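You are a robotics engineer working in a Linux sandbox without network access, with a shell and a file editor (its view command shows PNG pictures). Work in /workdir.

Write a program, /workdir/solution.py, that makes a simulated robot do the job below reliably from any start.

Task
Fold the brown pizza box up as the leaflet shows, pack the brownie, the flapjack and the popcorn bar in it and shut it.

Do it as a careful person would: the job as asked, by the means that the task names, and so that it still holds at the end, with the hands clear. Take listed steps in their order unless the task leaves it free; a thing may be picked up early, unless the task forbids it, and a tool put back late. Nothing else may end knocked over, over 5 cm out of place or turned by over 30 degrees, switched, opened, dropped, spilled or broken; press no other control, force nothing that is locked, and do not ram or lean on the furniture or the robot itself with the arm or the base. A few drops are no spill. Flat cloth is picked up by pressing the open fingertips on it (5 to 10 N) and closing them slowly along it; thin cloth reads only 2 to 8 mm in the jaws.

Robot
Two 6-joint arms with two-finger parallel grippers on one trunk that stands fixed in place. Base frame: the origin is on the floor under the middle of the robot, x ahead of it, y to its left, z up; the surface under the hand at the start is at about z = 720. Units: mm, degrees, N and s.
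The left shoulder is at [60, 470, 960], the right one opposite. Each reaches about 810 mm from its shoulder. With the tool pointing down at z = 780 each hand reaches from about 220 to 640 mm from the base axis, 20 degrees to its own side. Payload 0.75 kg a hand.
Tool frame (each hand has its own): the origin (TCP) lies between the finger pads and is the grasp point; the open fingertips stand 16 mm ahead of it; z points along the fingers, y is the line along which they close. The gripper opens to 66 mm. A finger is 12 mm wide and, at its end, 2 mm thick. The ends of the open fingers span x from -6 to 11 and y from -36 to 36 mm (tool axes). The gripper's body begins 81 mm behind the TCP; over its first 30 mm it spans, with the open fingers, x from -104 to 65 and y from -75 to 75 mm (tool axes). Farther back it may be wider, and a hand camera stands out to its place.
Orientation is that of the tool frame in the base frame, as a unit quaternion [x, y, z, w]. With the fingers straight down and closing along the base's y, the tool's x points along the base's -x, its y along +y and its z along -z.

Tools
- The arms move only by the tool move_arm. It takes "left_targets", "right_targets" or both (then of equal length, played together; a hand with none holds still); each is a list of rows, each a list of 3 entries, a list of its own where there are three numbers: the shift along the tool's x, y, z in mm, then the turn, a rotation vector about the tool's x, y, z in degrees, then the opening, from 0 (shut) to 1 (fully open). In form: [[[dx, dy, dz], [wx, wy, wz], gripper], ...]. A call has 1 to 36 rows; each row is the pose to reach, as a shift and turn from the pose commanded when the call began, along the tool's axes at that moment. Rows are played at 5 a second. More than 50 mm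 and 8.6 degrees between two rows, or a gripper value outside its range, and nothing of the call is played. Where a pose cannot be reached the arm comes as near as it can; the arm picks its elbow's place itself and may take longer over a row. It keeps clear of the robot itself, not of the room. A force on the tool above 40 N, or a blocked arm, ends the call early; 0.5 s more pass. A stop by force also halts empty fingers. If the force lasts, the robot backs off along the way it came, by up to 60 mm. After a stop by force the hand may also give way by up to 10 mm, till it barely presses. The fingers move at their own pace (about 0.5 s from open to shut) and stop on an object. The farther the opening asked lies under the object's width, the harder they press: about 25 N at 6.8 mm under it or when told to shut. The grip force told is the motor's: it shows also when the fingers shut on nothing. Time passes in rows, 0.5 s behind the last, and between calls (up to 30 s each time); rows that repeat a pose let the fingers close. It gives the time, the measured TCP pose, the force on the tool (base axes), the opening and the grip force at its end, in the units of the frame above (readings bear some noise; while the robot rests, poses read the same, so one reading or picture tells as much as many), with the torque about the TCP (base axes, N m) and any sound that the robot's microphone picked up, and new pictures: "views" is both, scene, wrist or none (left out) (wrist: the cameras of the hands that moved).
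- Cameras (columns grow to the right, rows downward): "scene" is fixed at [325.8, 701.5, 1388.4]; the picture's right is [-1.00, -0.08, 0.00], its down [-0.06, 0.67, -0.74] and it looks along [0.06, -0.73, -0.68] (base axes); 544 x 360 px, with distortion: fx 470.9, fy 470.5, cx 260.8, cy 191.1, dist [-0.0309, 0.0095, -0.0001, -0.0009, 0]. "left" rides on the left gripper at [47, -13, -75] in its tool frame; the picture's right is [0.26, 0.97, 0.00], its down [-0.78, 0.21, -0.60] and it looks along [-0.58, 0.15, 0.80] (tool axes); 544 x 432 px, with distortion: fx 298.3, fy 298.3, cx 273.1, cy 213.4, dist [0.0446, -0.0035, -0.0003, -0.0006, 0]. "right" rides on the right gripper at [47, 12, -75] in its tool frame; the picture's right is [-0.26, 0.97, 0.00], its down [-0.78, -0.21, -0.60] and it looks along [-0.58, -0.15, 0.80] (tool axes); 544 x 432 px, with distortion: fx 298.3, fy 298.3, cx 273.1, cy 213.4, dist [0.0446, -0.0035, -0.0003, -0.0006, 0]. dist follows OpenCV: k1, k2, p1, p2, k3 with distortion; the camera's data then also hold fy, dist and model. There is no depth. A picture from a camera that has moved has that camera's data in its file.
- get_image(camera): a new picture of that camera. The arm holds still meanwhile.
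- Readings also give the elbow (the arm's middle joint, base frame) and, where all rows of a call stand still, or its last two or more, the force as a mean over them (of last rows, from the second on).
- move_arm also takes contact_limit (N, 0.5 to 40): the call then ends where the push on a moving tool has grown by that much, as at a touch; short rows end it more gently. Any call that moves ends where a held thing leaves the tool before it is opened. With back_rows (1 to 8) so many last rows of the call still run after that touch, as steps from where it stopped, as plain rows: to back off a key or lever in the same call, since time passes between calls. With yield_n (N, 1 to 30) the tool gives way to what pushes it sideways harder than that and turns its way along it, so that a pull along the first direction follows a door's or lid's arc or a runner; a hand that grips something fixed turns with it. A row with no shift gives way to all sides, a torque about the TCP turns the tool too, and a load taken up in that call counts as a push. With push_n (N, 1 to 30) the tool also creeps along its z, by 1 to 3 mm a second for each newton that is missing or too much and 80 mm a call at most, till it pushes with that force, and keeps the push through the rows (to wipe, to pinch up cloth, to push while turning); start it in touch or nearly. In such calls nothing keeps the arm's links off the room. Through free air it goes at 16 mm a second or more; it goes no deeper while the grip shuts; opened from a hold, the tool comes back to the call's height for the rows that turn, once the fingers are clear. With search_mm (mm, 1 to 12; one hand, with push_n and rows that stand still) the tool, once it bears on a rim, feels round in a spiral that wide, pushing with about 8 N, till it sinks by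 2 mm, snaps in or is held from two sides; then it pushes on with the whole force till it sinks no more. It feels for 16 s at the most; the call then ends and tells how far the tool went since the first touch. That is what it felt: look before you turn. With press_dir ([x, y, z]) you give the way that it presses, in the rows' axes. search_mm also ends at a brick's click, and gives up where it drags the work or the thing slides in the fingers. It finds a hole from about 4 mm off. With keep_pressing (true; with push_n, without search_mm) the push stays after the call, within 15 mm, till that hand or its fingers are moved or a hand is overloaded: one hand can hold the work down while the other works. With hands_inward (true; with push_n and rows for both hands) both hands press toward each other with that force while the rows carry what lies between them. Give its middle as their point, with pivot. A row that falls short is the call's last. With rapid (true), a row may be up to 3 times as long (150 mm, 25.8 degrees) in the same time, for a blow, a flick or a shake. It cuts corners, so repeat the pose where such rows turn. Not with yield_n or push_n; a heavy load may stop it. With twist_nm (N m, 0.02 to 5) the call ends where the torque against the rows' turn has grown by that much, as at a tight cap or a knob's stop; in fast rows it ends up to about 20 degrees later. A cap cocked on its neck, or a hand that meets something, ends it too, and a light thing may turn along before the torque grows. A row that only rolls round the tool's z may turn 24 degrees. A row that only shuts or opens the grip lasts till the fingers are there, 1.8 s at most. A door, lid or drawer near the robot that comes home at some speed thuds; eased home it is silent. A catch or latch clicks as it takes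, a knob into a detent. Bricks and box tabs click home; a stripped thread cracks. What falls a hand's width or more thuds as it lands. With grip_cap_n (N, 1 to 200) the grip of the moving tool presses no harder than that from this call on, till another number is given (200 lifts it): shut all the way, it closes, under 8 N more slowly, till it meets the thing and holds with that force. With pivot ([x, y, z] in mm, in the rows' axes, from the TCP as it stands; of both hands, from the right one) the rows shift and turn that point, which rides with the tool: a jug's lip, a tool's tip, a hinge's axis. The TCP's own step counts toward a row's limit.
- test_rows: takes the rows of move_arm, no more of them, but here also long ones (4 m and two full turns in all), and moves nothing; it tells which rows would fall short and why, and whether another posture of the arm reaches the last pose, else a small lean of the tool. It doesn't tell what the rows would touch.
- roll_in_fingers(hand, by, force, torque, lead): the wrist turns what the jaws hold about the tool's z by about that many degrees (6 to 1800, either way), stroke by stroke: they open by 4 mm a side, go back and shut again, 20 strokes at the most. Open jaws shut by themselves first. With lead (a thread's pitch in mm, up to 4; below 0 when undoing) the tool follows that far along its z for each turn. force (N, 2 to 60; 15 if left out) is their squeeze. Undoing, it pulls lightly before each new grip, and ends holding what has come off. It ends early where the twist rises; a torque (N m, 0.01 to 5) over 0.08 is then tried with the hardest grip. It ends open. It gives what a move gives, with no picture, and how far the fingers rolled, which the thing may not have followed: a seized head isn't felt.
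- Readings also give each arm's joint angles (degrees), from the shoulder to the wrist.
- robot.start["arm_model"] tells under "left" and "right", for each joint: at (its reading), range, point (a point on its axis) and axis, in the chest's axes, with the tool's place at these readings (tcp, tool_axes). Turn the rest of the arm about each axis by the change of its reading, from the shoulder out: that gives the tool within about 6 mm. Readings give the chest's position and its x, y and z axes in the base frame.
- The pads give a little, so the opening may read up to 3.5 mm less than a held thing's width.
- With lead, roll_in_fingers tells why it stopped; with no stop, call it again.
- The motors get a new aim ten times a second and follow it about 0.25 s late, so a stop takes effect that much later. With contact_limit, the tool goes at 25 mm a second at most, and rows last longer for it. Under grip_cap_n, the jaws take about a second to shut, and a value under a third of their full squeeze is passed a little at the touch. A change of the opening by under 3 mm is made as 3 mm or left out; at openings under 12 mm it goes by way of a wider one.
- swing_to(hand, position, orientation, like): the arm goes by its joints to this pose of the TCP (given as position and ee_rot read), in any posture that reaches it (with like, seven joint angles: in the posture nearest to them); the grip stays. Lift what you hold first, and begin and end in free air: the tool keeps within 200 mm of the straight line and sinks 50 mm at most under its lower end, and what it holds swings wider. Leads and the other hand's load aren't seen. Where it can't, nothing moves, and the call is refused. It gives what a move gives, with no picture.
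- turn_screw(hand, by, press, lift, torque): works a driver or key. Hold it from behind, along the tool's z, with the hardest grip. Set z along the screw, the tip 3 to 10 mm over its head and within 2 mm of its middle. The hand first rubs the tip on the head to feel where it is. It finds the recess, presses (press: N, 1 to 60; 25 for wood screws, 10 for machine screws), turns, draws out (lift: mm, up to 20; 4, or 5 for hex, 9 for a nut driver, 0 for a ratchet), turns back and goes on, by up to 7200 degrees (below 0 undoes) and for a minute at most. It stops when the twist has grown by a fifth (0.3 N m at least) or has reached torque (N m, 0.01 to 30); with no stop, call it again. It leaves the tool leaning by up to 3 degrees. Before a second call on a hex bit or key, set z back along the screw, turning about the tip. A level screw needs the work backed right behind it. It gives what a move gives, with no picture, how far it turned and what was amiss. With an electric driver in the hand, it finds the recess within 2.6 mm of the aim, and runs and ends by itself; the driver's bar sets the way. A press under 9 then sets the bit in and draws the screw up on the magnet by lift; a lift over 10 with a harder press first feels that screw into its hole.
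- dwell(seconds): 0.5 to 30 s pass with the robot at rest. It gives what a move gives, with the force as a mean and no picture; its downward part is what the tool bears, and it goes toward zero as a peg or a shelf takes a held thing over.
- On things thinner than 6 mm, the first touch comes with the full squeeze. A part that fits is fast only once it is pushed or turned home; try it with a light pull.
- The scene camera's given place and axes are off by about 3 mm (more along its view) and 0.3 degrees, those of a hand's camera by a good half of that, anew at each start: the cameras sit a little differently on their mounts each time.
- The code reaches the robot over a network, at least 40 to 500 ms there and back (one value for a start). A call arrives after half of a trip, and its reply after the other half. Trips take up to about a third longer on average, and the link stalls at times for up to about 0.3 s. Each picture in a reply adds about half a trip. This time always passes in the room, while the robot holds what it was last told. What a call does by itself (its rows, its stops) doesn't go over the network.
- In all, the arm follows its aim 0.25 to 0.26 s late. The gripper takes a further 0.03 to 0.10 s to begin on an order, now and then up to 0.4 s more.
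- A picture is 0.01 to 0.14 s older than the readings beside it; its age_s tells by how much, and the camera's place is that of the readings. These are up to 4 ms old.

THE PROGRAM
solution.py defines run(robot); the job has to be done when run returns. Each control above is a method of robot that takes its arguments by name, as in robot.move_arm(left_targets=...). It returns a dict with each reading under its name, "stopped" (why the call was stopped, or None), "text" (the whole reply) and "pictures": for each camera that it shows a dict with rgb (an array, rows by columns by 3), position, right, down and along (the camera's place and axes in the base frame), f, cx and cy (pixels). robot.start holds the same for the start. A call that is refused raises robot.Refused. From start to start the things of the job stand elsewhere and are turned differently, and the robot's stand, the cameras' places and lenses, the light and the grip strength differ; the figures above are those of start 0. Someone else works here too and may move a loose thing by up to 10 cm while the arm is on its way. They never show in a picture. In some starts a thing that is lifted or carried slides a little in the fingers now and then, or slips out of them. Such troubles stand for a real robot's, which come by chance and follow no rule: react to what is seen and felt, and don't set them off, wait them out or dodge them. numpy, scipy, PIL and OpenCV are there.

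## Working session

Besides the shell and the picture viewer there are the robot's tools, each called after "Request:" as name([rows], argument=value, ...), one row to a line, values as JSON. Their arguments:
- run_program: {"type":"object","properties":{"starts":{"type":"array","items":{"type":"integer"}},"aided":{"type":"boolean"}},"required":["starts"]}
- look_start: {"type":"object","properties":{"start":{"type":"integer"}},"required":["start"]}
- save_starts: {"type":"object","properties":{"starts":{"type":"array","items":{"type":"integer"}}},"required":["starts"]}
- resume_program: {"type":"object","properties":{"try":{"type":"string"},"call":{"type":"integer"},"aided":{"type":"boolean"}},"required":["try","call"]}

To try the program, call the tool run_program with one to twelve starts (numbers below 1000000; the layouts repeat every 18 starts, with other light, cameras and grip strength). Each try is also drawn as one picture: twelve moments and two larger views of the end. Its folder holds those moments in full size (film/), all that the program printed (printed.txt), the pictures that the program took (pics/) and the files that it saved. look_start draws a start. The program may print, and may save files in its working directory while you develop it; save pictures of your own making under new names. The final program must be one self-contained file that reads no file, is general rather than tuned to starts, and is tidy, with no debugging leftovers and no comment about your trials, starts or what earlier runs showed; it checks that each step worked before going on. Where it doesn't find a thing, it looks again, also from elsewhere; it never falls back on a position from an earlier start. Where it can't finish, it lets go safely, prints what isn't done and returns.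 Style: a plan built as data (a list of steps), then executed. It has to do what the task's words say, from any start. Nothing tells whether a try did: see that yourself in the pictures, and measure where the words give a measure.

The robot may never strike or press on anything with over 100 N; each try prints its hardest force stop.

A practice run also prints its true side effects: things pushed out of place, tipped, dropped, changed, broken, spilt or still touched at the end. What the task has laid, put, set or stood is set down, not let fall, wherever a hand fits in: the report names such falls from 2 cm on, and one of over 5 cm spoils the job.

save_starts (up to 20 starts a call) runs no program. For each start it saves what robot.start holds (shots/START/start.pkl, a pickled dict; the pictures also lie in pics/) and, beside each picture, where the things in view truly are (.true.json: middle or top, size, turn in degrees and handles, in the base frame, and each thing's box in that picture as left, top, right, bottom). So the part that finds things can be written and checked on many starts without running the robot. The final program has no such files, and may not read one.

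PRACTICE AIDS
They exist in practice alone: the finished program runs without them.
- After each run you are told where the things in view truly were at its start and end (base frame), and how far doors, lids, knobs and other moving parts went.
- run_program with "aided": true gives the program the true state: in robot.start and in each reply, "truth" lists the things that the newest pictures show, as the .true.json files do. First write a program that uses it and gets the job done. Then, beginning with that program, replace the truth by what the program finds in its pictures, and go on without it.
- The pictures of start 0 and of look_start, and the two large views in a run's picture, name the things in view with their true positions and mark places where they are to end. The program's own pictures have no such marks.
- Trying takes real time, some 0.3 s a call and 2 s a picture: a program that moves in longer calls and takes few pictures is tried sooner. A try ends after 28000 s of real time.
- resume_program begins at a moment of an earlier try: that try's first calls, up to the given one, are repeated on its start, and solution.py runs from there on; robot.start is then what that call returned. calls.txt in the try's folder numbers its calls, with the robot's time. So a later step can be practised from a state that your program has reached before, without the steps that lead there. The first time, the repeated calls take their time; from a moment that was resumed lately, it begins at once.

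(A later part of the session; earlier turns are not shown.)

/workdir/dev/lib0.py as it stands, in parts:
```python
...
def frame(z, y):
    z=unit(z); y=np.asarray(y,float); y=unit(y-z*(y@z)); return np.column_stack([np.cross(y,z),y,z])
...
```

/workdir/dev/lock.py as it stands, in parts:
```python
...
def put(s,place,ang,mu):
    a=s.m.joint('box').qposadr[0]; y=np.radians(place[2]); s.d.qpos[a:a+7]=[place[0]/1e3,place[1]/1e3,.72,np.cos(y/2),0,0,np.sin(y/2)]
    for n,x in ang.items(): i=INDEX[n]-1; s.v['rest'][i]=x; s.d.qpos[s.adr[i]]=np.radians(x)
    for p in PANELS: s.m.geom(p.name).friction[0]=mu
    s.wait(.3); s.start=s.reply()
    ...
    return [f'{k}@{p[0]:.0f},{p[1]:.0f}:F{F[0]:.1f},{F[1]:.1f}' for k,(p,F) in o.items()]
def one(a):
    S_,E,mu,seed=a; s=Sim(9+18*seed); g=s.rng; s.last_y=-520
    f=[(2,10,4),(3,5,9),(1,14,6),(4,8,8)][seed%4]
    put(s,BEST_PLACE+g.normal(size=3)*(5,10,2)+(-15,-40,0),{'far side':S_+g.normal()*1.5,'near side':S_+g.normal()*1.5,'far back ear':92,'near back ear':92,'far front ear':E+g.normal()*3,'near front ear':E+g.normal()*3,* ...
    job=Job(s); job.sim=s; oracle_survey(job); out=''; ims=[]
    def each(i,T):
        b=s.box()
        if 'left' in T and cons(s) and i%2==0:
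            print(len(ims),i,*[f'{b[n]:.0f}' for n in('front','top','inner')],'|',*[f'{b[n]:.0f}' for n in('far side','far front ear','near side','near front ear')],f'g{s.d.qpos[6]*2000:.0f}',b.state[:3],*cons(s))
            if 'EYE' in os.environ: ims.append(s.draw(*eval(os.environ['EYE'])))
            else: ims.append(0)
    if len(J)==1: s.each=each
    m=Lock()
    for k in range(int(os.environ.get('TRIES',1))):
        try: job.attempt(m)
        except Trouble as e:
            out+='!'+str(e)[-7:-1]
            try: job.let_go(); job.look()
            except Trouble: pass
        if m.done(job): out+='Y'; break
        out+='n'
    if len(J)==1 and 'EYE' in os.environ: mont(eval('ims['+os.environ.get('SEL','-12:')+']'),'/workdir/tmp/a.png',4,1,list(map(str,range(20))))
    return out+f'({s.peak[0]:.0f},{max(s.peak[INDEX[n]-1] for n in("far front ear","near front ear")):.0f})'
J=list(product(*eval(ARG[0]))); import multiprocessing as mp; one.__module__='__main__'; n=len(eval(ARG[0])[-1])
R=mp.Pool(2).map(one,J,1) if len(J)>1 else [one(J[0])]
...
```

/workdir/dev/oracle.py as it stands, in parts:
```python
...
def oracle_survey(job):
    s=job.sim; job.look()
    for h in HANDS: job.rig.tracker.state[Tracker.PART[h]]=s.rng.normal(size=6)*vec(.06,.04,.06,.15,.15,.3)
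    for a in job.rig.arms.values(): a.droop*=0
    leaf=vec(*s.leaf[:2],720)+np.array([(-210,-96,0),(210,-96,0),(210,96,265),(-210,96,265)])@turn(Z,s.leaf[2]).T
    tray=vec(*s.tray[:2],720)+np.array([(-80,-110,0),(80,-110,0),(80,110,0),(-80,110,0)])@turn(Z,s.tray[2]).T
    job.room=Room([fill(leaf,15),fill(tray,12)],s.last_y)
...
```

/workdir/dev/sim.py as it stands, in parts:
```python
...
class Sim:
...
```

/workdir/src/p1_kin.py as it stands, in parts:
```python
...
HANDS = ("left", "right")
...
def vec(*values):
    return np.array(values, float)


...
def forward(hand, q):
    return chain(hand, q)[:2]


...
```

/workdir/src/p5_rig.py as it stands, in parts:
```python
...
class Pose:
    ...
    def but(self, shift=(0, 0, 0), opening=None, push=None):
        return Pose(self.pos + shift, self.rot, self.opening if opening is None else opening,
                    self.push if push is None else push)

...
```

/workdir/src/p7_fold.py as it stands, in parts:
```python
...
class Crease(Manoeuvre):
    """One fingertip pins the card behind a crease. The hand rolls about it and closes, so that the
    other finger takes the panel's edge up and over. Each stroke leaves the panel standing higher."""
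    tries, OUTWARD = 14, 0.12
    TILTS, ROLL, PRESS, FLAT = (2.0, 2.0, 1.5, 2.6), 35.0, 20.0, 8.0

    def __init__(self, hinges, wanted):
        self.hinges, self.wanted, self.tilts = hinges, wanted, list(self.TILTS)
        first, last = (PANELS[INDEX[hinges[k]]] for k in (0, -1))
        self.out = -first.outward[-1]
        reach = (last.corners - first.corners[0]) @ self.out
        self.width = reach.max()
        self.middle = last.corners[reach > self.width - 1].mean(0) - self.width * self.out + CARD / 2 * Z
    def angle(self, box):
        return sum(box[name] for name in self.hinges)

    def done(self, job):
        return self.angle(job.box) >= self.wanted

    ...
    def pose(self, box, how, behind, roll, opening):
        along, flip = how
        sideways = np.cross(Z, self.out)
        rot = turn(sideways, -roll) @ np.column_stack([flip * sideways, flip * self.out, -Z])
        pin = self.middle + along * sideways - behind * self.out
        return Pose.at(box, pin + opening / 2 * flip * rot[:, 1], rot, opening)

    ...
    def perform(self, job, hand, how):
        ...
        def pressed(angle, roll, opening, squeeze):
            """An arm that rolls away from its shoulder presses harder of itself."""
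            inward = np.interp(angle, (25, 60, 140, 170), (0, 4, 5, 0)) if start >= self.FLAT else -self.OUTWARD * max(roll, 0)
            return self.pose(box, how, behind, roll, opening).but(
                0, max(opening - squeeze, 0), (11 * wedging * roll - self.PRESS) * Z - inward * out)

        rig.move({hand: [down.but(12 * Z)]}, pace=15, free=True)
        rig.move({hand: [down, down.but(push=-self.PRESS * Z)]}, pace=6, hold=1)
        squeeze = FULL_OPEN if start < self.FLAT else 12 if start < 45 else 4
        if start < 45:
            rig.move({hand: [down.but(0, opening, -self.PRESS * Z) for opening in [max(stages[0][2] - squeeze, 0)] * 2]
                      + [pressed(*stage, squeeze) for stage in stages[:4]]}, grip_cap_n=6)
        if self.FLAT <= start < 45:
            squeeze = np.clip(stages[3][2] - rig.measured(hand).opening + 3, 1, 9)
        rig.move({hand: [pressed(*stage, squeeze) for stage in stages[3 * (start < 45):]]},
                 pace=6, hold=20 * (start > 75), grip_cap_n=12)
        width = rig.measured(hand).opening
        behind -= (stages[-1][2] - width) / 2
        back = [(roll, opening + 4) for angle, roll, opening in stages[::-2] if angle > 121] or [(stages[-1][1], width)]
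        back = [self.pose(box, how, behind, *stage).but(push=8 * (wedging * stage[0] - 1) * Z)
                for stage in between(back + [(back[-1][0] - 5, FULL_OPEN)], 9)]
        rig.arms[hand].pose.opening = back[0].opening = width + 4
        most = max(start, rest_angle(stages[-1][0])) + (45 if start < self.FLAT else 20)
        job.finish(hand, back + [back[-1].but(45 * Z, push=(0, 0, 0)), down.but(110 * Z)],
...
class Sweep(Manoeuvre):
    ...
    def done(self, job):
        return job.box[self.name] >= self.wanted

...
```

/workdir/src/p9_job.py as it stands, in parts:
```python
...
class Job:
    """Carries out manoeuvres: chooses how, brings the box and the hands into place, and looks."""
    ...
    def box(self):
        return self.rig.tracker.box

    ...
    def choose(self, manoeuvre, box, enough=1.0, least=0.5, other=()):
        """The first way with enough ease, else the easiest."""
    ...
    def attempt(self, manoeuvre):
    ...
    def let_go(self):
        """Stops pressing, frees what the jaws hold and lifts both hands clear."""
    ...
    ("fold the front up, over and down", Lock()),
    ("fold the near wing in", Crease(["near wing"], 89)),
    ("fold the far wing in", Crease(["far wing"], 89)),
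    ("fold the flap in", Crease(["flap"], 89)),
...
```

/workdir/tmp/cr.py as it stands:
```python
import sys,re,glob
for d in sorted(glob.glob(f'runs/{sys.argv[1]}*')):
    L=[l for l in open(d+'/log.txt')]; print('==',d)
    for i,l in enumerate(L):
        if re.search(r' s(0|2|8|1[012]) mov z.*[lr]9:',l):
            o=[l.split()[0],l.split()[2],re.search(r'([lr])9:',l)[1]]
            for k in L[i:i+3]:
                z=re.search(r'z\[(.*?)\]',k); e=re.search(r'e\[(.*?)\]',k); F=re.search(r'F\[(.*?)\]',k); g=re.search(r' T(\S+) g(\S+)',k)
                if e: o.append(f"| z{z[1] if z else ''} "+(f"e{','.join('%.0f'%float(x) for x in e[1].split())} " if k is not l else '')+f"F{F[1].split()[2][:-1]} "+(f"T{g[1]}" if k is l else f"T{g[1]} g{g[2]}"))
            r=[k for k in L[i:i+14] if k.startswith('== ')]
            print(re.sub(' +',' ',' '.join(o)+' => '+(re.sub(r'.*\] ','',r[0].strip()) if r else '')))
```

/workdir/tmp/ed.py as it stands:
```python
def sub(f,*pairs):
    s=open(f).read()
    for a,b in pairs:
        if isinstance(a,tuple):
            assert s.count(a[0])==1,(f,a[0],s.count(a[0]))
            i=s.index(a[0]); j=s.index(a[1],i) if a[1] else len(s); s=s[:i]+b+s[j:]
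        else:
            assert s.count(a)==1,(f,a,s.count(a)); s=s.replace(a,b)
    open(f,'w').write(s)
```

```bash
cd /workdir && sed -i 's/L\[i:i+3\]/L[i:i+int(sys.argv[2])]/' tmp/cr.py; python3 tmp/cr.py 023 4 | grep -v " s1[012]" | sed 's/ e[-0-9,]* / /g' | cut -c1-150 | head -75; ls runs/023_start0 | grep -v jpg
```

```text
== runs/023_start0
21 s0 r | z-0.1 2.5 F19 T0.42 | z2.4 2.6 F8 T-0.47 g59.4/4.6 | z F12 T-0.28 g53.7/0.1 | z F0 T0.00 g66.0/0.0 => == 16-26 Crease [ 368. -121. 195.]
30 s0 r | z0.2 2.5 F19 T0.19 | z2.9 2.8 F10 T-0.48 g60.3/4.2 | z F12 T-0.31 g54.0/0.2 | z F1 T0.02 g65.7/0.1 => FS=3
39 s0 r | z0.8 2.7 F21 T-1.00 | z3.2 3. F11 T-0.66 g62.1/3.8 | z F11 T-0.41 g55.5/2.4 | z F0 T-0.01 g66.0/0.1 => FS=20
70 s2 r | z3.1 0.7 F18 T0.62 | z3.3 3. F15 T0.66 g61.5/4.9 | z F25 T0.37 g54.3/0.0 | z F-2 T-0.07 g66.0/0.1 => == 64-75 Crease [400. -78. 182.]
79 s2 r | z3. 0.5 F18 T0.46 | z3.1 2.9 F18 T0.69 g62.7/3.9 | z F26 T0.54 g57.9/3.3 | z F-2 T-0.04 g66.0/0.0 => NS=19
182 s8 l | z 1.3 -1.2 F16 T0.37 | z1.3 0.9 F16 T0.67 g64.5/4.3 | z F24 T0.36 g59.4/5.9 | z F-3 T-0.07 g66.0/0.0 => inner=11
== runs/023_start10
200 s0 r | z-0.4 2.2 F20 T-0.74 | z2.2 2.5 F11 T-0.64 g62.9/6.4 | z F22 T-0.48 g53.2/0.0 | z F-0 T0.02 g65.9/0.0 => == 195-205 Crease [411. -40. 151.]
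209 s0 r | z-0.1 2.6 F17 T-0.42 | z2.2 2.8 F10 T-0.61 g60.2/7.8 | z F20 T-0.39 g51.0/0.2 | z F0 T0.06 g65.9/0.1 => == 205-214 Crease [412. -40. 151.]
218 s0 r | z0.8 2.9 F22 T-0.66 | z2.9 3. F14 T-0.74 g62.9/7.1 | z F23 T-0.51 g53.7/0.1 | z F-0 T0.02 g65.9/0.1 => == 214-223 Crease [412. -40. 151.]
227 s0 r | z0.2 3. F16 T0.23 | z2.5 3.3 F10 T-0.58 g59.7/7.9 | z F19 T-0.40 g53.2/0.0 | z F1 T0.06 g65.6/0.1 => == 223-232 Crease [412. -41. 151.]
236 s0 r | z1. 3.1 F16 T-0.58 | z3. 3.2 F10 T-0.47 g61.3/4.9 | z F18 T-0.28 g51.3/0.1 | z F0 T0.08 g65.9/0.0 => == 232-241 Crease [409. -42. 150.]
245 s0 r | z0.5 3.3 F17 T-0.45 | z2.9 3.2 F12 T-0.65 g63.7/5.9 | z F22 T-0.49 g54.5/0.1 | z F-0 T-0.01 g65.9/0.1 => == 241-250 Crease [408. -45. 150.]
254 s0 r | z1.7 3.3 F15 T-0.72 | z3.7 3.5 F9 T-0.41 g59.4/7.3 | z F18 T-0.35 g50.2/0.1 | z F0 T0.06 g65.9/0.0 => == 250-259 Crease [406. -46. 150.]
263 s0 r | z0.6 3.5 F17 T0.38 | z2.8 3.5 F9 T-0.54 g60.5/6.1 | z F19 T-0.38 g54.3/0.1 | z F-0 T0.11 g65.9/0.1 => == 259-268 Crease [407. -46. 150.]
== runs/023_start11
145 s0 r | z3.5 3.2 F5 T-0.33 | z F-4 T0.01 g66.0/0.1 => [375. -75. 162.4]
151 s0 r | z0.2 2.8 F20 T0.01 | z2.5 2.9 F10 T-0.54 g61.0/5.5 | z F11 T-0.16 g51.2/0.1 | z F0 T0.05 g66.0/0.0 => FS=4
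160 s0 r | z0.8 2.7 F17 T-0.71 | z3.6 3.2 F10 T-0.48 g58.7/5.2 | z F9 T-0.30 g52.4/2.8 | z F1 T0.03 g66.0/0.0 => FS=17
184 s2 r | z3.6 1. F18 T0.61 | z3.3 2.8 F17 T0.70 g62.6/5.1 | z F21 T0.43 g52.4/0.1 | z F-2 T-0.04 g66.0/0.2 => == 178-189 Crease [372. -80. 162.]
193 s2 r | z3.2 0.8 F22 T0.67 | z3.4 3.2 F21 T0.82 g61.7/6.1 | z F24 T0.47 g53.4/0.0 | z F-1 T-0.02 g66.0/0.1 => NS=2
202 s2 r | z3.2 1.3 F18 T0.50 | z3.4 3.9 F18 T0.72 g63.4/6.1 | z F24 T0.60 g58.1/4.4 | z F-2 T-0.06 g66.0/0.1 => NS=20
303 s8 l | z 2. -0.3 F16 T0.56 | z2.2 2.2 F15 T0.66 g64.4/3.8 | z F25 T0.22 g58.7/11.4 | z F-2 T-0.10 g65.6/0.0 => top=2 inner=14
== runs/023_start12
28 s0 r | z0.8 3.5 F19 T0.54 | z3.2 3. F9 T-0.51 g59.1/4.0 | z F13 T-0.36 g53.1/0.1 | z F-0 T0.15 g65.7/0.1 => == 24-33 Crease [352. -98. 199.]
37 s0 r | z1.5 3.5 F18 T-0.42 | z3.8 3.7 F11 T-0.54 g59.4/5.5 | z F11 T-0.29 g49.8/0.0 | z F0 T0.07 g66.0/0.2 => == 33-42 Crease [354. -96. 199.]
46 s0 r | z2.7 3.6 F19 T-0.76 | z4.7 3.7 F12 T-0.43 g59.1/6.2 | z F12 T-0.26 g49.5/0.0 | z F1 T0.04 g66.0/0.1 => == 42-51 Crease [356. -94. 199.]
55 s0 r | z1.9 5.1 F24 T0.47 | z4. 4.2 F12 T-0.55 g56.1/5.3 | z F11 T-0.27 g47.5/0.1 | z F0 T0.01 g66.0/0.0 => FS=13
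88 s2 r | z3.3 1. F21 T0.65 | z3.3 3.5 F21 T0.77 g60.4/3.3 | z F26 T0.41 g52.5/0.1 | z F-3 T-0.11 g66.0/0.0 => == 83-93 Crease [400. -44. 182.]
97 s2 r | z3.3 0.4 F16 T0.55 | z3.2 2.8 F17 T0.69 g62.7/5.6 | z F25 T0.49 g57.8/5.6 | z F-2 T-0.10 g66.0/0.1 => NS=20
181 s8 l | z2.1 0.3 F19 T0.68 | z2.1 2.5 F18 T0.59 g60.1/5.6 | z F23 T0.23 g56.1/9.2 | z F-2 T-0.04 g66.0/0.0 => inner=11
190 s8 l | z-0.1 2. F19 T-0.52 | z2.4 2. F20 T-0.63 g59.4/4.8 | z F21 T-0.71 g50.8/4.0 | z F-3 T0.06 g65.7/0.0 => inner=17
== runs/023_start13
123 s0 r | z0.8 3.1 F20 T-0.67 | z2.7 3.1 F11 T-0.55 g60.2/6.5 | z F9 T-0.12 g51.8/0.0 | z F1 T0.06 g65.9/0.1 => == 118-128 Crease [366. -95. 175.]
132 s0 r | z1.1 3.1 F16 T-0.39 | z3.3 3.1 F9 T-0.46 g58.6/7.5 | z F8 T-0.17 g50.6/0.1 | z F-0 T0.10 g65.9/0.0 => == 128-137 Crease [364. -95. 175.]
141 s0 r | z1.5 3.4 F20 T-0.50 | z3.8 3.4 F10 T-0.51 g62.7/5.9 | z F13 T-0.23 g54.4/0.0 | z F0 T0.07 g65.9/0.0 => == 137-146 Crease [363. -96. 174.]
150 s0 r | z0.7 3.5 F18 T0.62 | z3.3 3.5 F10 T-0.45 g58.2/6.0 | z F8 T-0.08 g48.6/0.0 | z F2 T0.11 g65.9/0.1 => == 146-155 Crease [360. -96. 174.]
159 s0 r | z0.9 3.3 F21 T-0.55 | z3.1 3.3 F11 T-0.64 g62.1/4.5 | z F10 T-0.10 g52.8/0.0 | z F-0 T0.09 g65.9/0.1 => == 155-164 Crease [359. -96. 174.]
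168 s0 r | z1.2 3.3 F17 T-0.61 | z3.6 3.3 F9 T-0.47 g59.2/7.0 | z F8 T-0.02 g50.9/0.2 | z F0 T0.08 g65.9/0.1 => == 164-173 Crease [357. -97. 173.]
177 s0 r | z2. 3.3 F19 T-0.50 | z4.2 3.5 F11 T-0.48 g59.8/6.8 | z F8 T-0.09 g51.5/0.1 | z F1 T0.06 g65.6/0.1 => == 173-182 Crease [355. -98. 173.]
186 s0 r | z0.8 3.3 F17 T-0.25 | z2.8 3.2 F9 T-0.44 g58.2/5.6 | z F9 T-0.25 g52.2/2.9 | z F1 T0.05 g65.9/0.2 => FS=18
218 s2 r | z3.1 0.5 F14 T0.45 | z3. 2.8 F14 T0.71 g63.4/6.4 | z F26 T0.46 g55.7/0.1 | z F-2 T-0.09 g65.9/0.2 => NS=7
227 s2 r | z3.2 0.5 F22 T0.49 | z2.9 2.8 F22 T0.75 g61.4/8.4 | z F29 T0.50 g56.3/7.5 | z F-3 T-0.05 g65.9/0.1 => NS=23
329 s8 r | z3. 1. F15 T0.60 | z3.4 3.5 F8 T0.50 g61.4/7.4 | z F9 T0.16 g53.4/0.0 | z F-0 T-0.05 g65.9/0.0 => NS=74
338 s8 r | z3.3 0.8 F20 T0.55 | z3.1 3.1 F11 T0.61 g64.3/4.2 | z F10 T0.22 g57.0/3.7 | z F1 T-0.01 g55.7/0.1 => == 334 ! a move was cut short (stopped
351 s8 r | z3.2 2. F15 T0.66 | z3.2 4. F9 T0.48 g60.8/7.8 | z F8 T0.21 g53.1/2.9 | z F-0 T-0.09 g65.9/0.1 => top=12
360 s8 r | z3.1 0.8 F16 T0.65 | z3.2 3.2 F8 T0.31 g61.4/4.3 | z F9 T0.18 g50.9/4.0 | z F-1 T-0.10 g65.9/0.1 => top=16
== runs/023_start15
== runs/023_start3
21 s0 r | z-0.1 2.4 F20 T-0.59 | z2.4 2.7 F11 T-0.56 g59.8/7.4 | z F21 T-0.39 g50.9/0.0 | z F1 T0.06 g66.0/0.0 => == 16-26 Crease [ 330. -105. 158.]
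30 s0 r | z0.1 2.8 F20 T-0.74 | z2.6 3.1 F10 T-0.56 g61.7/5.3 | z F21 T-0.31 g52.5/0.0 | z F0 T0.09 g65.8/0.1 => == 26-35 Crease [ 331. -104. 158.]
39 s0 r | z1.4 2.8 F21 T-0.72 | z3.8 3.2 F10 T-0.50 g60.1/7.1 | z F23 T-0.43 g52.2/0.0 | z F1 T0.04 g65.7/0.2 => == 35-44 Crease [ 331. -104. 158.]
48 s0 r | z0.4 3.5 F23 T0.62 | z2. 3.2 F11 T-0.62 g61.2/3.9 | z F25 T-0.46 g55.0/0.1 | z F-0 T0.05 g66.0/0.1 => FS=4
57 s0 r | z1.3 3.3 F18 T-0.53 | z3.7 3.5 F10 T-0.48 g59.8/5.8 | z F20 T-0.50 g53.8/5.0 | z F0 T0.10 g65.7/0.1 => FS=20
88 s2 r | z3.7 1.1 F21 T0.66 | z3.6 3.2 F18 T0.73 g62.0/6.5 | z F28 T0.54 g57.4/7.5 | z F-2 T-0.05 g66.0/0.1 => NS=19
191 s8 l | z 1.7 -0.8 F16 T0.14 | z1.6 1.4 F17 T0.64 g63.9/4.9 | z F27 T0.43 g59.1/5.1 | z F-3 T-0.12 g66.0/0.0 => inner=13
== runs/023_start9
21 s0 r | z-0.5 2. F20 T0.35 | z1.4 2. F9 T-0.62 g62.1/5.7 | z F14 T-0.19 g52.8/0.0 | z F1 T0.01 g66.0/0.1 => == 16-26 Crease [ 382. -153. 170.]
30 s0 r | z0.1 2.3 F16 T-0.72 | z2.5 2.6 F8 T-0.55 g59.4/5.2 | z F9 T-0.17 g50.2/0.0 | z F-1 T0.12 g66.0/0.1 => == 26-35 Crease [ 381. -153. 169.]
39 s0 r | z1.3 2.7 F17 T-0.69 | z3.3 2.9 F9 T-0.50 g57.6/5.9 | z F10 T-0.16 g48.6/0.0 | z F0 T0.07 g65.8/0.0 => == 35-44 Crease [ 381. -151. 170.]
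48 s0 r | z0.5 3.2 F18 T0.35 | z2. 3. F10 T-0.59 g58.8/4.3 | z F12 T-0.17 g53.0/0.2 | z F1 T0.12 g66.0/0.1 => == 44-53 Crease [ 381. -152. 169.]
57 s0 r | z0.7 2.9 F17 T-0.63 | z3.1 3.1 F8 T-0.53 g60.5/5.3 | z F13 T-0.14 g50.7/0.1 | z F0 T0.03 g65.9/0.1 => == 53-62 Crease [ 380. -151. 169.]
66 s0 r | z0.7 3. F16 T-0.43 | z2.8 3.3 F8 T-0.54 g59.8/4.1 | z F12 T-0.27 g50.6/0.0 | z F0 T0.05 g65.9/0.0 => == 62-71 Crease [ 380. -151. 169.]
75 s0 r | z1.7 3.1 F16 T-0.52 | z3.5 3.1 F9 T-0.53 g59.1/5.5 | z F10 T-0.22 g49.7/0.1 | z F1 T0.06 g66.0/0.1 => == 71-80 Crease [ 379. -151. 168.]
84 s0 r | z0.7 3.8 F21 T0.56 | z2.8 3.3 F10 T-0.60 g57.9/4.7 | z F13 T-0.18 g48.8/0.0 | z F1 T0.08 g66.0/0.1 => == 80-89 Crease [ 379. -152. 167.]
log.pkl
log.txt
looks.pkl
out.txt
pics
printed.txt
solution.py
```

```bash
cd /workdir && python3 - <<'EOF'
exec(open('tmp/ed.py').read())
sub('src/p7_fold.py',("else -self.OUTWARD * max(roll, 0)","else self.INWARD"),("    tries, OUTWARD = 14, 0.12\n","    tries, INWARD, CAPS, DRAG = 14, 9, (6, 12), 0\n"),
("stages[:4]]}, grip_cap_n=6)","stages[:4]]}, grip_cap_n=self.CAPS[0])"),("(start > 75), grip_cap_n=12)","(start > 75), grip_cap_n=self.CAPS[1])"),
("return self.pose(box, how, behind, roll, opening).but(\n","return self.pose(box, how, behind + self.DRAG * min(angle, 20) / 20, roll, opening).but(\n"))
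EOF
cat > dev/pinch.py <<'EOF'
import sys; ARG=sys.argv[1:]
exec(open('/workdir/dev/lock.py').read().split('def one(a)')[0])
CASES=[(['far side'],(370,-110,190)),(['far side'],(330,-100,160)),(['far side'],(410,-120,170)),(['near side'],(405,-70,180)),(['top','inner'],(365,-50,183)),(['near wing'],(400,-20,182)),(['far wing'],(370,-40,182)),(['flap'],(400,0,182))]
def one(a):
    P,c,seed=a; s=Sim(10+18*(seed*10+c)); s.last_y=-520; hinges,place=CASES[c]; put(s,place,{},.6)
    job=Job(s); job.sim=s; oracle_survey(job); m=Crease(hinges,89); m.__dict__.update(P); out=''; p0=s.box().state[:2]
    def each(i,T):
        b=s.box(); f=np.zeros(6); o={}
        for j,k in enumerate(s.d.contact):
            n=[s.m.geom(x).name for x in k.geom]
            if 'finger' in n[1]+n[0]: mujoco.mj_contactForce(s.m,s.d,j,f); F=f[:3]@k.frame.reshape(3,3)@b.axes; o[n[0]]=o.get(n[0],0)+vec(F@m.out,F@np.cross(Z,m.out),F[2])
        if o: print(i,f'{m.angle(b):.1f} g{s.d.qpos[8*HANDS.index([*T][0])+6]*2000:.1f}',b.state[:3],*[f'{k}{v}' for k,v in o.items()])
    if len(J)==1: s.each=each
    for k in range(int(os.environ.get('TRIES',1))):
        if not job.choose(m,job.box):
            try: job.attempt(m); out+='c'
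            except Trouble: return out+'x'
        try: job.attempt(m)
        except Trouble as e: out+='!'; job.let_go(); job.look()
        out+=f'{m.angle(s.box()):.0f},'
        if m.done(job): break
    return out[:-1]+f'({np.linalg.norm(s.box().state[:2]-p0):.0f})'
Ps,Cs,Ss=eval(ARG[0]); J=list(product(Ps,Cs,Ss)); import multiprocessing as mp; one.__module__='__main__'; n=len(Cs)*len(Ss)
R=mp.Pool(2).map(one,J,1) if len(J)>1 else [one(J[0])]
for i in range(0,len(J),n): print(J[i][0],'\n  ',*R[i:i+n])
EOF
export OMP_NUM_THREADS=1; time python3 dev/pinch.py '[[dict(INWARD=i,CAPS=c,PRESS=p) for i,c,p in[(0,(6,12),20),(9,(6,12),20),(9,(6,9),20),(9,(6,6),20),(7,(6,8),15)]],range(8),range(2)]'; python3 dev/pinch.py '[[dict(INWARD=0)],[0],[0]]';python3 dev/pinch.py '[[dict(INWARD=9,CAPS=(6,9))],[0],[0]]'
```

```text
{'INWARD': 0, 'CAPS': (6, 12), 'PRESS': 20} 
   8(19) 3(19) 6(5) 8(1) 0(13) 4(15) 6(9) 5(10) 0(7) 0(6) 7(1) 12(1) 3(12) 4(15) 6(8) 6(9)
{'INWARD': 9, 'CAPS': (6, 12), 'PRESS': 20} 
   14(14) 9(16) 12(10) 13(8) 6(13) 11(14) 11(10) 8(10) 0(3) -0(1) 0(9) 15(2) !9(5) 13(12) 1(2) 11(6)
{'INWARD': 9, 'CAPS': (6, 9), 'PRESS': 20} 
   21(5) 17(5) 19(1) 20(1) 14(10) 20(1) 18(2) 11(13) 1(5) -0(8) 0(6) 22(2) !20(6) !23(5) 18(2) 1(15)
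{'INWARD': 9, 'CAPS': (6, 6), 'PRESS': 20} 
   21(5) 18(5) 19(0) 20(1) 18(8) 20(2) 19(2) 18(4) 8(2) 8(9) 0(2) 23(1) 21(5) 24(3) 20(8) 2(13)
{'INWARD': 7, 'CAPS': (6, 8), 'PRESS': 15} 
   17(7) 13(13) 13(11) 15(10) 9(10) 16(12) 14(5) 0(7) 0(2) -0(6) 0(5) 19(2) 10(2) 16(8) 6(3) 0(7)
3 0.0 g66.0 [ 370. -110.  190.] bottom[ 0. -0.  7.]
4 0.0 g66.0 [ 370. -110.  190.] bottom[ 0. -0.  6.]
5 0.0 g66.0 [ 370. -110.  190.] bottom[ 0. -0. 10.]
6 0.1 g66.0 [ 370. -110.  190.] bottom[ 0.  0. 14.]
7 0.1 g66.0 [ 370. -110.  190.] table[-0.  1.  5.] bottom[ 0. -0. 13.]
8 0.1 g66.0 [ 370. -110.  190.] table[-0.  0.  8.] bottom[-0. -0. 13.]
0 0.1 g65.6 [ 370. -110.  190.] table[5. 0. 7.] bottom[-6.  0. 16.]
1 0.1 g65.3 [ 370. -110.  190.] table[5. 0. 7.] bottom[-6.  0. 16.]
2 0.1 g65.2 [ 370. -110.  190.] table[5. 0. 6.] bottom[-6. -0. 16.]
3 0.3 g64.1 [ 370. -110.  190.] bottom[-5. -1. 21.] far side[ 6.  2. -0.]
4 1.3 g64.1 [ 370. -110.  190.] bottom[-5. -0. 20.] far side[ 7.  2. -0.]
5 2.2 g64.0 [ 370. -110.  190.] bottom[-5. -0. 20.] far side[ 7.  2. -1.]
0 3.2 g63.8 [ 370. -110.  190.] bottom[-11.   1.  21.] far side[13.  0. -0.]
1 4.0 g63.7 [ 370. -110.  190.] bottom[-11.   1.  20.] far side[13.  1. -1.]
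2 6.5 g63.6 [ 370. -110.  190.] bottom[-11.   1.  20.] far side[13.  1. -1.]
3 10.0 g63.5 [ 370. -110.  190.] bottom[-12.   2.  20.] far side[14. -0. -0.]
4 13.7 g63.2 [ 370. -110.  190.] bottom[-12.   0.  20.] far side[14.  1. -0.]
5 17.0 g63.0 [ 370. -110.  190.] bottom[-13.   0.  20.] far side[15.  1.  0.]
6 20.0 g62.7 [ 370. -110.  190.] bottom[-13.   0.  20.] far side[15.  1.  1.]
7 23.1 g62.4 [ 370. -110.  190.] bottom[-14.   0.  19.] far side[15.  0.  2.]
8 26.1 g62.0 [ 370. -110.  190.] bottom[-14.   0.  19.] far side[15.  0.  3.]
9 7.7 g45.2 [ 369. -111.  190.] bottom[-2. -1. 22.]
10 7.6 g32.3 [ 369. -111.  190.] bottom[-6. -2. 23.]
11 7.6 g19.2 [ 371. -110.  190.] bottom[-12.  -4.  30.]
12 7.6 g5.9 [ 376. -108.  190.] bottom[-0.  0.  1.]
13 7.7 g-1.7 [ 379. -108.  190.] bottom[-5. -0. 12.]
14 7.7 g-1.8 [ 379. -108.  190.] bottom[-4.  0. 10.]
15 7.7 g-1.8 [ 379. -108.  190.] bottom[-3.  1.  9.]
0 7.7 g3.5 [ 379. -108.  190.] bottom[-3. -0. 11.]
1 7.6 g3.7 [ 381. -107.  190.] bottom[ 0. -0.  1.]
2 7.6 g3.6 [ 385. -105.  190.] bottom[-0. -0.  1.]
3 7.6 g7.8 [ 387. -103.  189.] bottom[ 0. -0.  1.]
4 7.7 g16.0 [ 388. -102.  189.] bottom[-7. -3. 16.]
5 7.6 g24.2 [ 388. -102.  189.] bottom[-7. -3. 17.]
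6 7.6 g32.5 [ 388. -102.  189.] bottom[-7. -3. 17.]
7 7.6 g40.7 [ 388. -102.  189.] bottom[-6. -2. 16.]
8 7.6 g48.9 [ 388. -102.  189.] bottom[-6. -2. 16.]
9 7.6 g57.2 [ 388. -102.  189.] bottom[-6. -2. 16.]
10 7.6 g65.4 [ 388. -102.  189.] bottom[-4. -1. 13.]
11 7.7 g65.6 [ 388. -102.  189.] bottom[0. 2. 5.]
{'INWARD': 0} 
   8(19)
3 0.0 g66.0 [ 370. -110.  190.] bottom[ 0. -0.  7.]
4 0.0 g66.0 [ 370. -110.  190.] bottom[ 0. -0.  6.]
5 0.0 g66.0 [ 370. -110.  190.] bottom[ 0. -0. 10.]
6 0.1 g66.0 [ 370. -110.  190.] bottom[ 0.  0. 14.]
7 0.1 g66.0 [ 370. -110.  190.] table[-0.  1.  5.] bottom[ 0. -0. 13.]
8 0.1 g66.0 [ 370. -110.  190.] table[-0.  0.  8.] bottom[-0. -0. 13.]
0 0.1 g65.6 [ 370. -110.  190.] table[5. 0. 7.] bottom[-6.  0. 16.]
1 0.1 g65.3 [ 370. -110.  190.] table[5. 0. 7.] bottom[-6.  0. 16.]
2 0.1 g65.2 [ 370. -110.  190.] table[6. 0. 8.] bottom[-5.  0. 16.]
3 0.1 g64.9 [ 370. -110.  190.] bottom[-4. -0. 22.]
4 0.3 g64.1 [ 370. -110.  190.] bottom[-1. -0. 20.] far side[10.  2. -0.]
5 1.0 g63.1 [ 368. -111.  190.] bottom[-1.  1. 20.] far side[10.  0. -0.]
6 1.9 g63.1 [ 368. -111.  190.] bottom[-1.  0. 21.] far side[10.  1. -0.]
0 2.9 g63.0 [ 368. -111.  190.] bottom[-5.  1. 21.] far side[13.  0. -0.]
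1 3.7 g62.9 [ 368. -111.  190.] bottom[-5.  1. 21.] far side[13. -0. -0.]
2 6.1 g62.9 [ 368. -111.  190.] bottom[-5.  1. 21.] far side[14. -0. -0.]
3 9.6 g62.7 [ 368. -111.  190.] bottom[-5.  1. 21.] far side[14. -0. -1.]
4 13.4 g62.5 [ 368. -111.  190.] bottom[-6.  1. 21.] far side[14. -0. -0.]
5 16.6 g62.2 [ 368. -111.  190.] bottom[-7.  1. 21.] far side[15. -0.  0.]
6 19.7 g62.0 [ 368. -111.  190.] bottom[-7.  1. 21.] far side[15. -1.  1.]
7 22.8 g61.7 [ 368. -111.  190.] bottom[-8.  1. 21.] far side[15. -1.  2.]
8 25.8 g61.4 [ 368. -111.  190.] bottom[-9.  1. 21.] far side[15. -1.  3.]
9 28.9 g61.0 [ 368. -111.  190.] bottom[-9.  1. 21.] far side[15. -1.  3.]
10 31.9 g60.6 [ 368. -111.  190.] bottom[-10.   1.  20.] far side[15. -2.  4.]
11 35.0 g60.2 [ 368. -111.  190.] bottom[-11.   1.  20.] far side[15. -2.  5.]
12 38.1 g59.7 [ 368. -111.  190.] bottom[-12.   1.  20.] far side[15. -3.  6.]
13 41.2 g59.3 [ 368. -111.  190.] bottom[-13.  -1.  20.] far side[14. -2.  7.]
14 44.0 g58.8 [ 368. -111.  190.] bottom[-13.  -1.  20.] far side[14. -2.  8.]
15 46.4 g58.3 [ 368. -111.  190.] bottom[-14.  -1.  20.] far side[14. -2.  8.]
0 20.6 g59.9 [ 367. -111.  190.] bottom[-0. -3. 27.]
1 20.6 g60.0 [ 367. -111.  190.] bottom[-0. -3. 24.]
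2 20.6 g60.3 [ 367. -111.  190.] bottom[-1. -3. 21.]
3 20.6 g60.7 [ 367. -111.  190.] bottom[-3. -3. 18.]
4 20.6 g65.1 [ 367. -111.  190.] bottom[ 1. -0. 12.]
5 20.6 g65.7 [ 366. -111.  190.] bottom[2. 1. 5.]
{'INWARD': 9, 'CAPS': (6, 9)} 
   21(5)
real	1m59.312s
user	3m54.205s
sys	0m0.156s
```

```bash
cd /workdir && python3 - <<'EOF'
exec(open('tmp/ed.py').read())
sub('dev/pinch.py',("        if o: print(i,","        h=[*T][0]; p,R=forward(h,s.q(h)); z=[min((p+R@vec(x,sg*31,16.6))[2]-720 for x in(-1.5,9)) for sg in(-1,1)]\n        if o and m.angle(b)<12: print(i,'z%.1f %.1f'%tuple(z),"))
EOF
export OMP_NUM_THREADS=1; for c in "[5],[0]" "[7],[1]" "[4],[1]"; do python3 dev/pinch.py "[[dict(INWARD=9,CAPS=(6,6))],$c]" | sed -n '5,16p;$p'; done
```

```text
8 z2.8 0.8 0.0 g65.7 [400. -20. 182.] lid[ 3.  1. 20.]
0 z3.0 0.2 0.0 g57.9 [400. -20. 182.] right finger1[-5.  0.  0.] lid[-6.  0. 20.]
1 z3.0 0.2 0.0 g57.7 [400. -20. 182.] right finger1[-5.  0.  0.] lid[-6.  0. 23.]
2 z3.0 0.2 0.1 g57.7 [400. -20. 182.] right finger1[-6.  1.  0.] lid[-5.  1. 21.]
3 z3.0 0.5 0.4 g57.6 [400. -20. 182.] right finger1[-8.  1.  0.] lid[-3.  2. 17.]
4 z3.0 0.9 0.9 g57.6 [400. -20. 182.] right finger1[-9.  1.  0.] lid[-2.  3. 17.]
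5 z3.0 1.4 1.7 g57.6 [400. -20. 182.] right finger1[-10.   1.   0.] lid[-2.  3. 17.]
6 z3.0 2.0 2.5 g57.6 [400. -20. 182.] right finger1[-10.   1.   1.] lid[-2.  3. 18.]
0 z3.0 2.6 3.3 g57.5 [400. -20. 182.] right finger1[-10.   0.   1.] lid[-2.  1. 18.]
1 z2.9 3.1 4.0 g57.5 [400. -20. 182.] right finger1[-10.  -0.   1.] lid[-2.  2. 18.]
2 z2.9 4.6 5.5 g56.9 [401. -20. 182.] right finger1[-18.   1.   1.] lid[-3.  3. 31.]
3 z2.8 6.4 6.4 g53.4 [403. -19. 182.] right finger1[-10.   1.   1.] lid[-3.  2. 16.]
   0(2)
8 z2.8 0.7 0.0 g66.0 [400.   0. 182.] lid[ 1. -1. 16.]
0 z3.0 0.5 0.0 g59.1 [400.   0. 182.] right finger1[-5.  0.  0.] lid[-6. -1. 24.]
1 z3.0 0.5 0.0 g59.0 [400.   0. 182.] right finger1[-5.  0.  0.] lid[-6. -1. 25.]
2 z3.0 0.5 0.0 g59.0 [400.   0. 182.] right finger1[-6.  0.  0.] lid[-5. -1. 25.]
3 z3.0 0.5 0.1 g59.0 [400.   0. 182.] right finger1[-8. -1.  0.] lid[-3. -2. 22.]
4 z3.0 0.8 0.5 g59.0 [400.   0. 182.] right finger1[-9. -1.  0.] lid[-3. -2. 16.]
5 z3.0 1.4 1.3 g59.0 [400.   0. 182.] right finger1[-9. -1.  0.] lid[-3. -2. 16.]
6 z3.0 2.0 2.2 g58.9 [400.   0. 182.] right finger1[-9. -1.  0.] lid[-3. -2. 16.]
0 z3.0 2.6 2.9 g58.8 [400.   0. 182.] right finger1[-9. -0.  0.] lid[-3. -1. 16.]
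1 z3.0 3.1 3.7 g58.8 [400.   0. 182.] right finger1[-9. -0.  1.] lid[-3. -1. 16.]
2 z3.0 4.8 6.0 g58.7 [400.   0. 182.] right finger1[-9. -0.  1.] lid[-3. -2. 17.]
3 z3.0 7.0 9.2 g58.6 [400.   0. 182.] right finger1[-10.  -0.   1.] lid[-3. -2. 18.]
   2(13)
7 z0.7 2.9 0.2 g65.7 [365. -50. 183.] front[ 3.  1. 20.]
8 z0.7 2.8 0.2 g65.6 [365. -50. 183.] front[ 3.  1. 22.]
0 z0.2 2.9 0.1 g60.9 [365. -50. 183.] front[-4.  1. 25.] inner[ 7.  0. -0.]
1 z0.2 2.8 0.1 g60.7 [365. -50. 183.] front[-4.  1. 27.] inner[ 7.  0. -0.]
2 z0.2 2.9 0.2 g60.7 [365. -50. 183.] front[-3.  0. 22.] inner[ 8.  0. -0.]
3 z0.5 2.9 0.5 g60.7 [365. -50. 183.] front[-1.  1. 21.] inner[10.  1. -0.]
4 z0.9 2.9 0.9 g60.7 [365. -50. 183.] front[-1.  1. 21.] inner[11.  1. -0.]
5 z1.5 3.0 1.3 g59.4 [365. -52. 183.] front[-1.  2. 20.] inner[10.  0. -0.]
6 z2.3 2.9 2.1 g59.3 [365. -52. 183.] front[-1.  2. 21.] inner[11.  0. -0.]
0 z3.0 2.9 3.0 g59.2 [365. -52. 183.] front[-2.  1. 19.] inner[10. -0. -0.]
1 z3.6 2.9 3.7 g58.8 [365. -53. 183.] front[-1.  1. 21.] inner[11.  1.  0.]
2 z5.5 2.9 5.8 g58.0 [365. -55. 183.] front[-2.  2. 19.] inner[11. -0.  0.]
   8(9)
```

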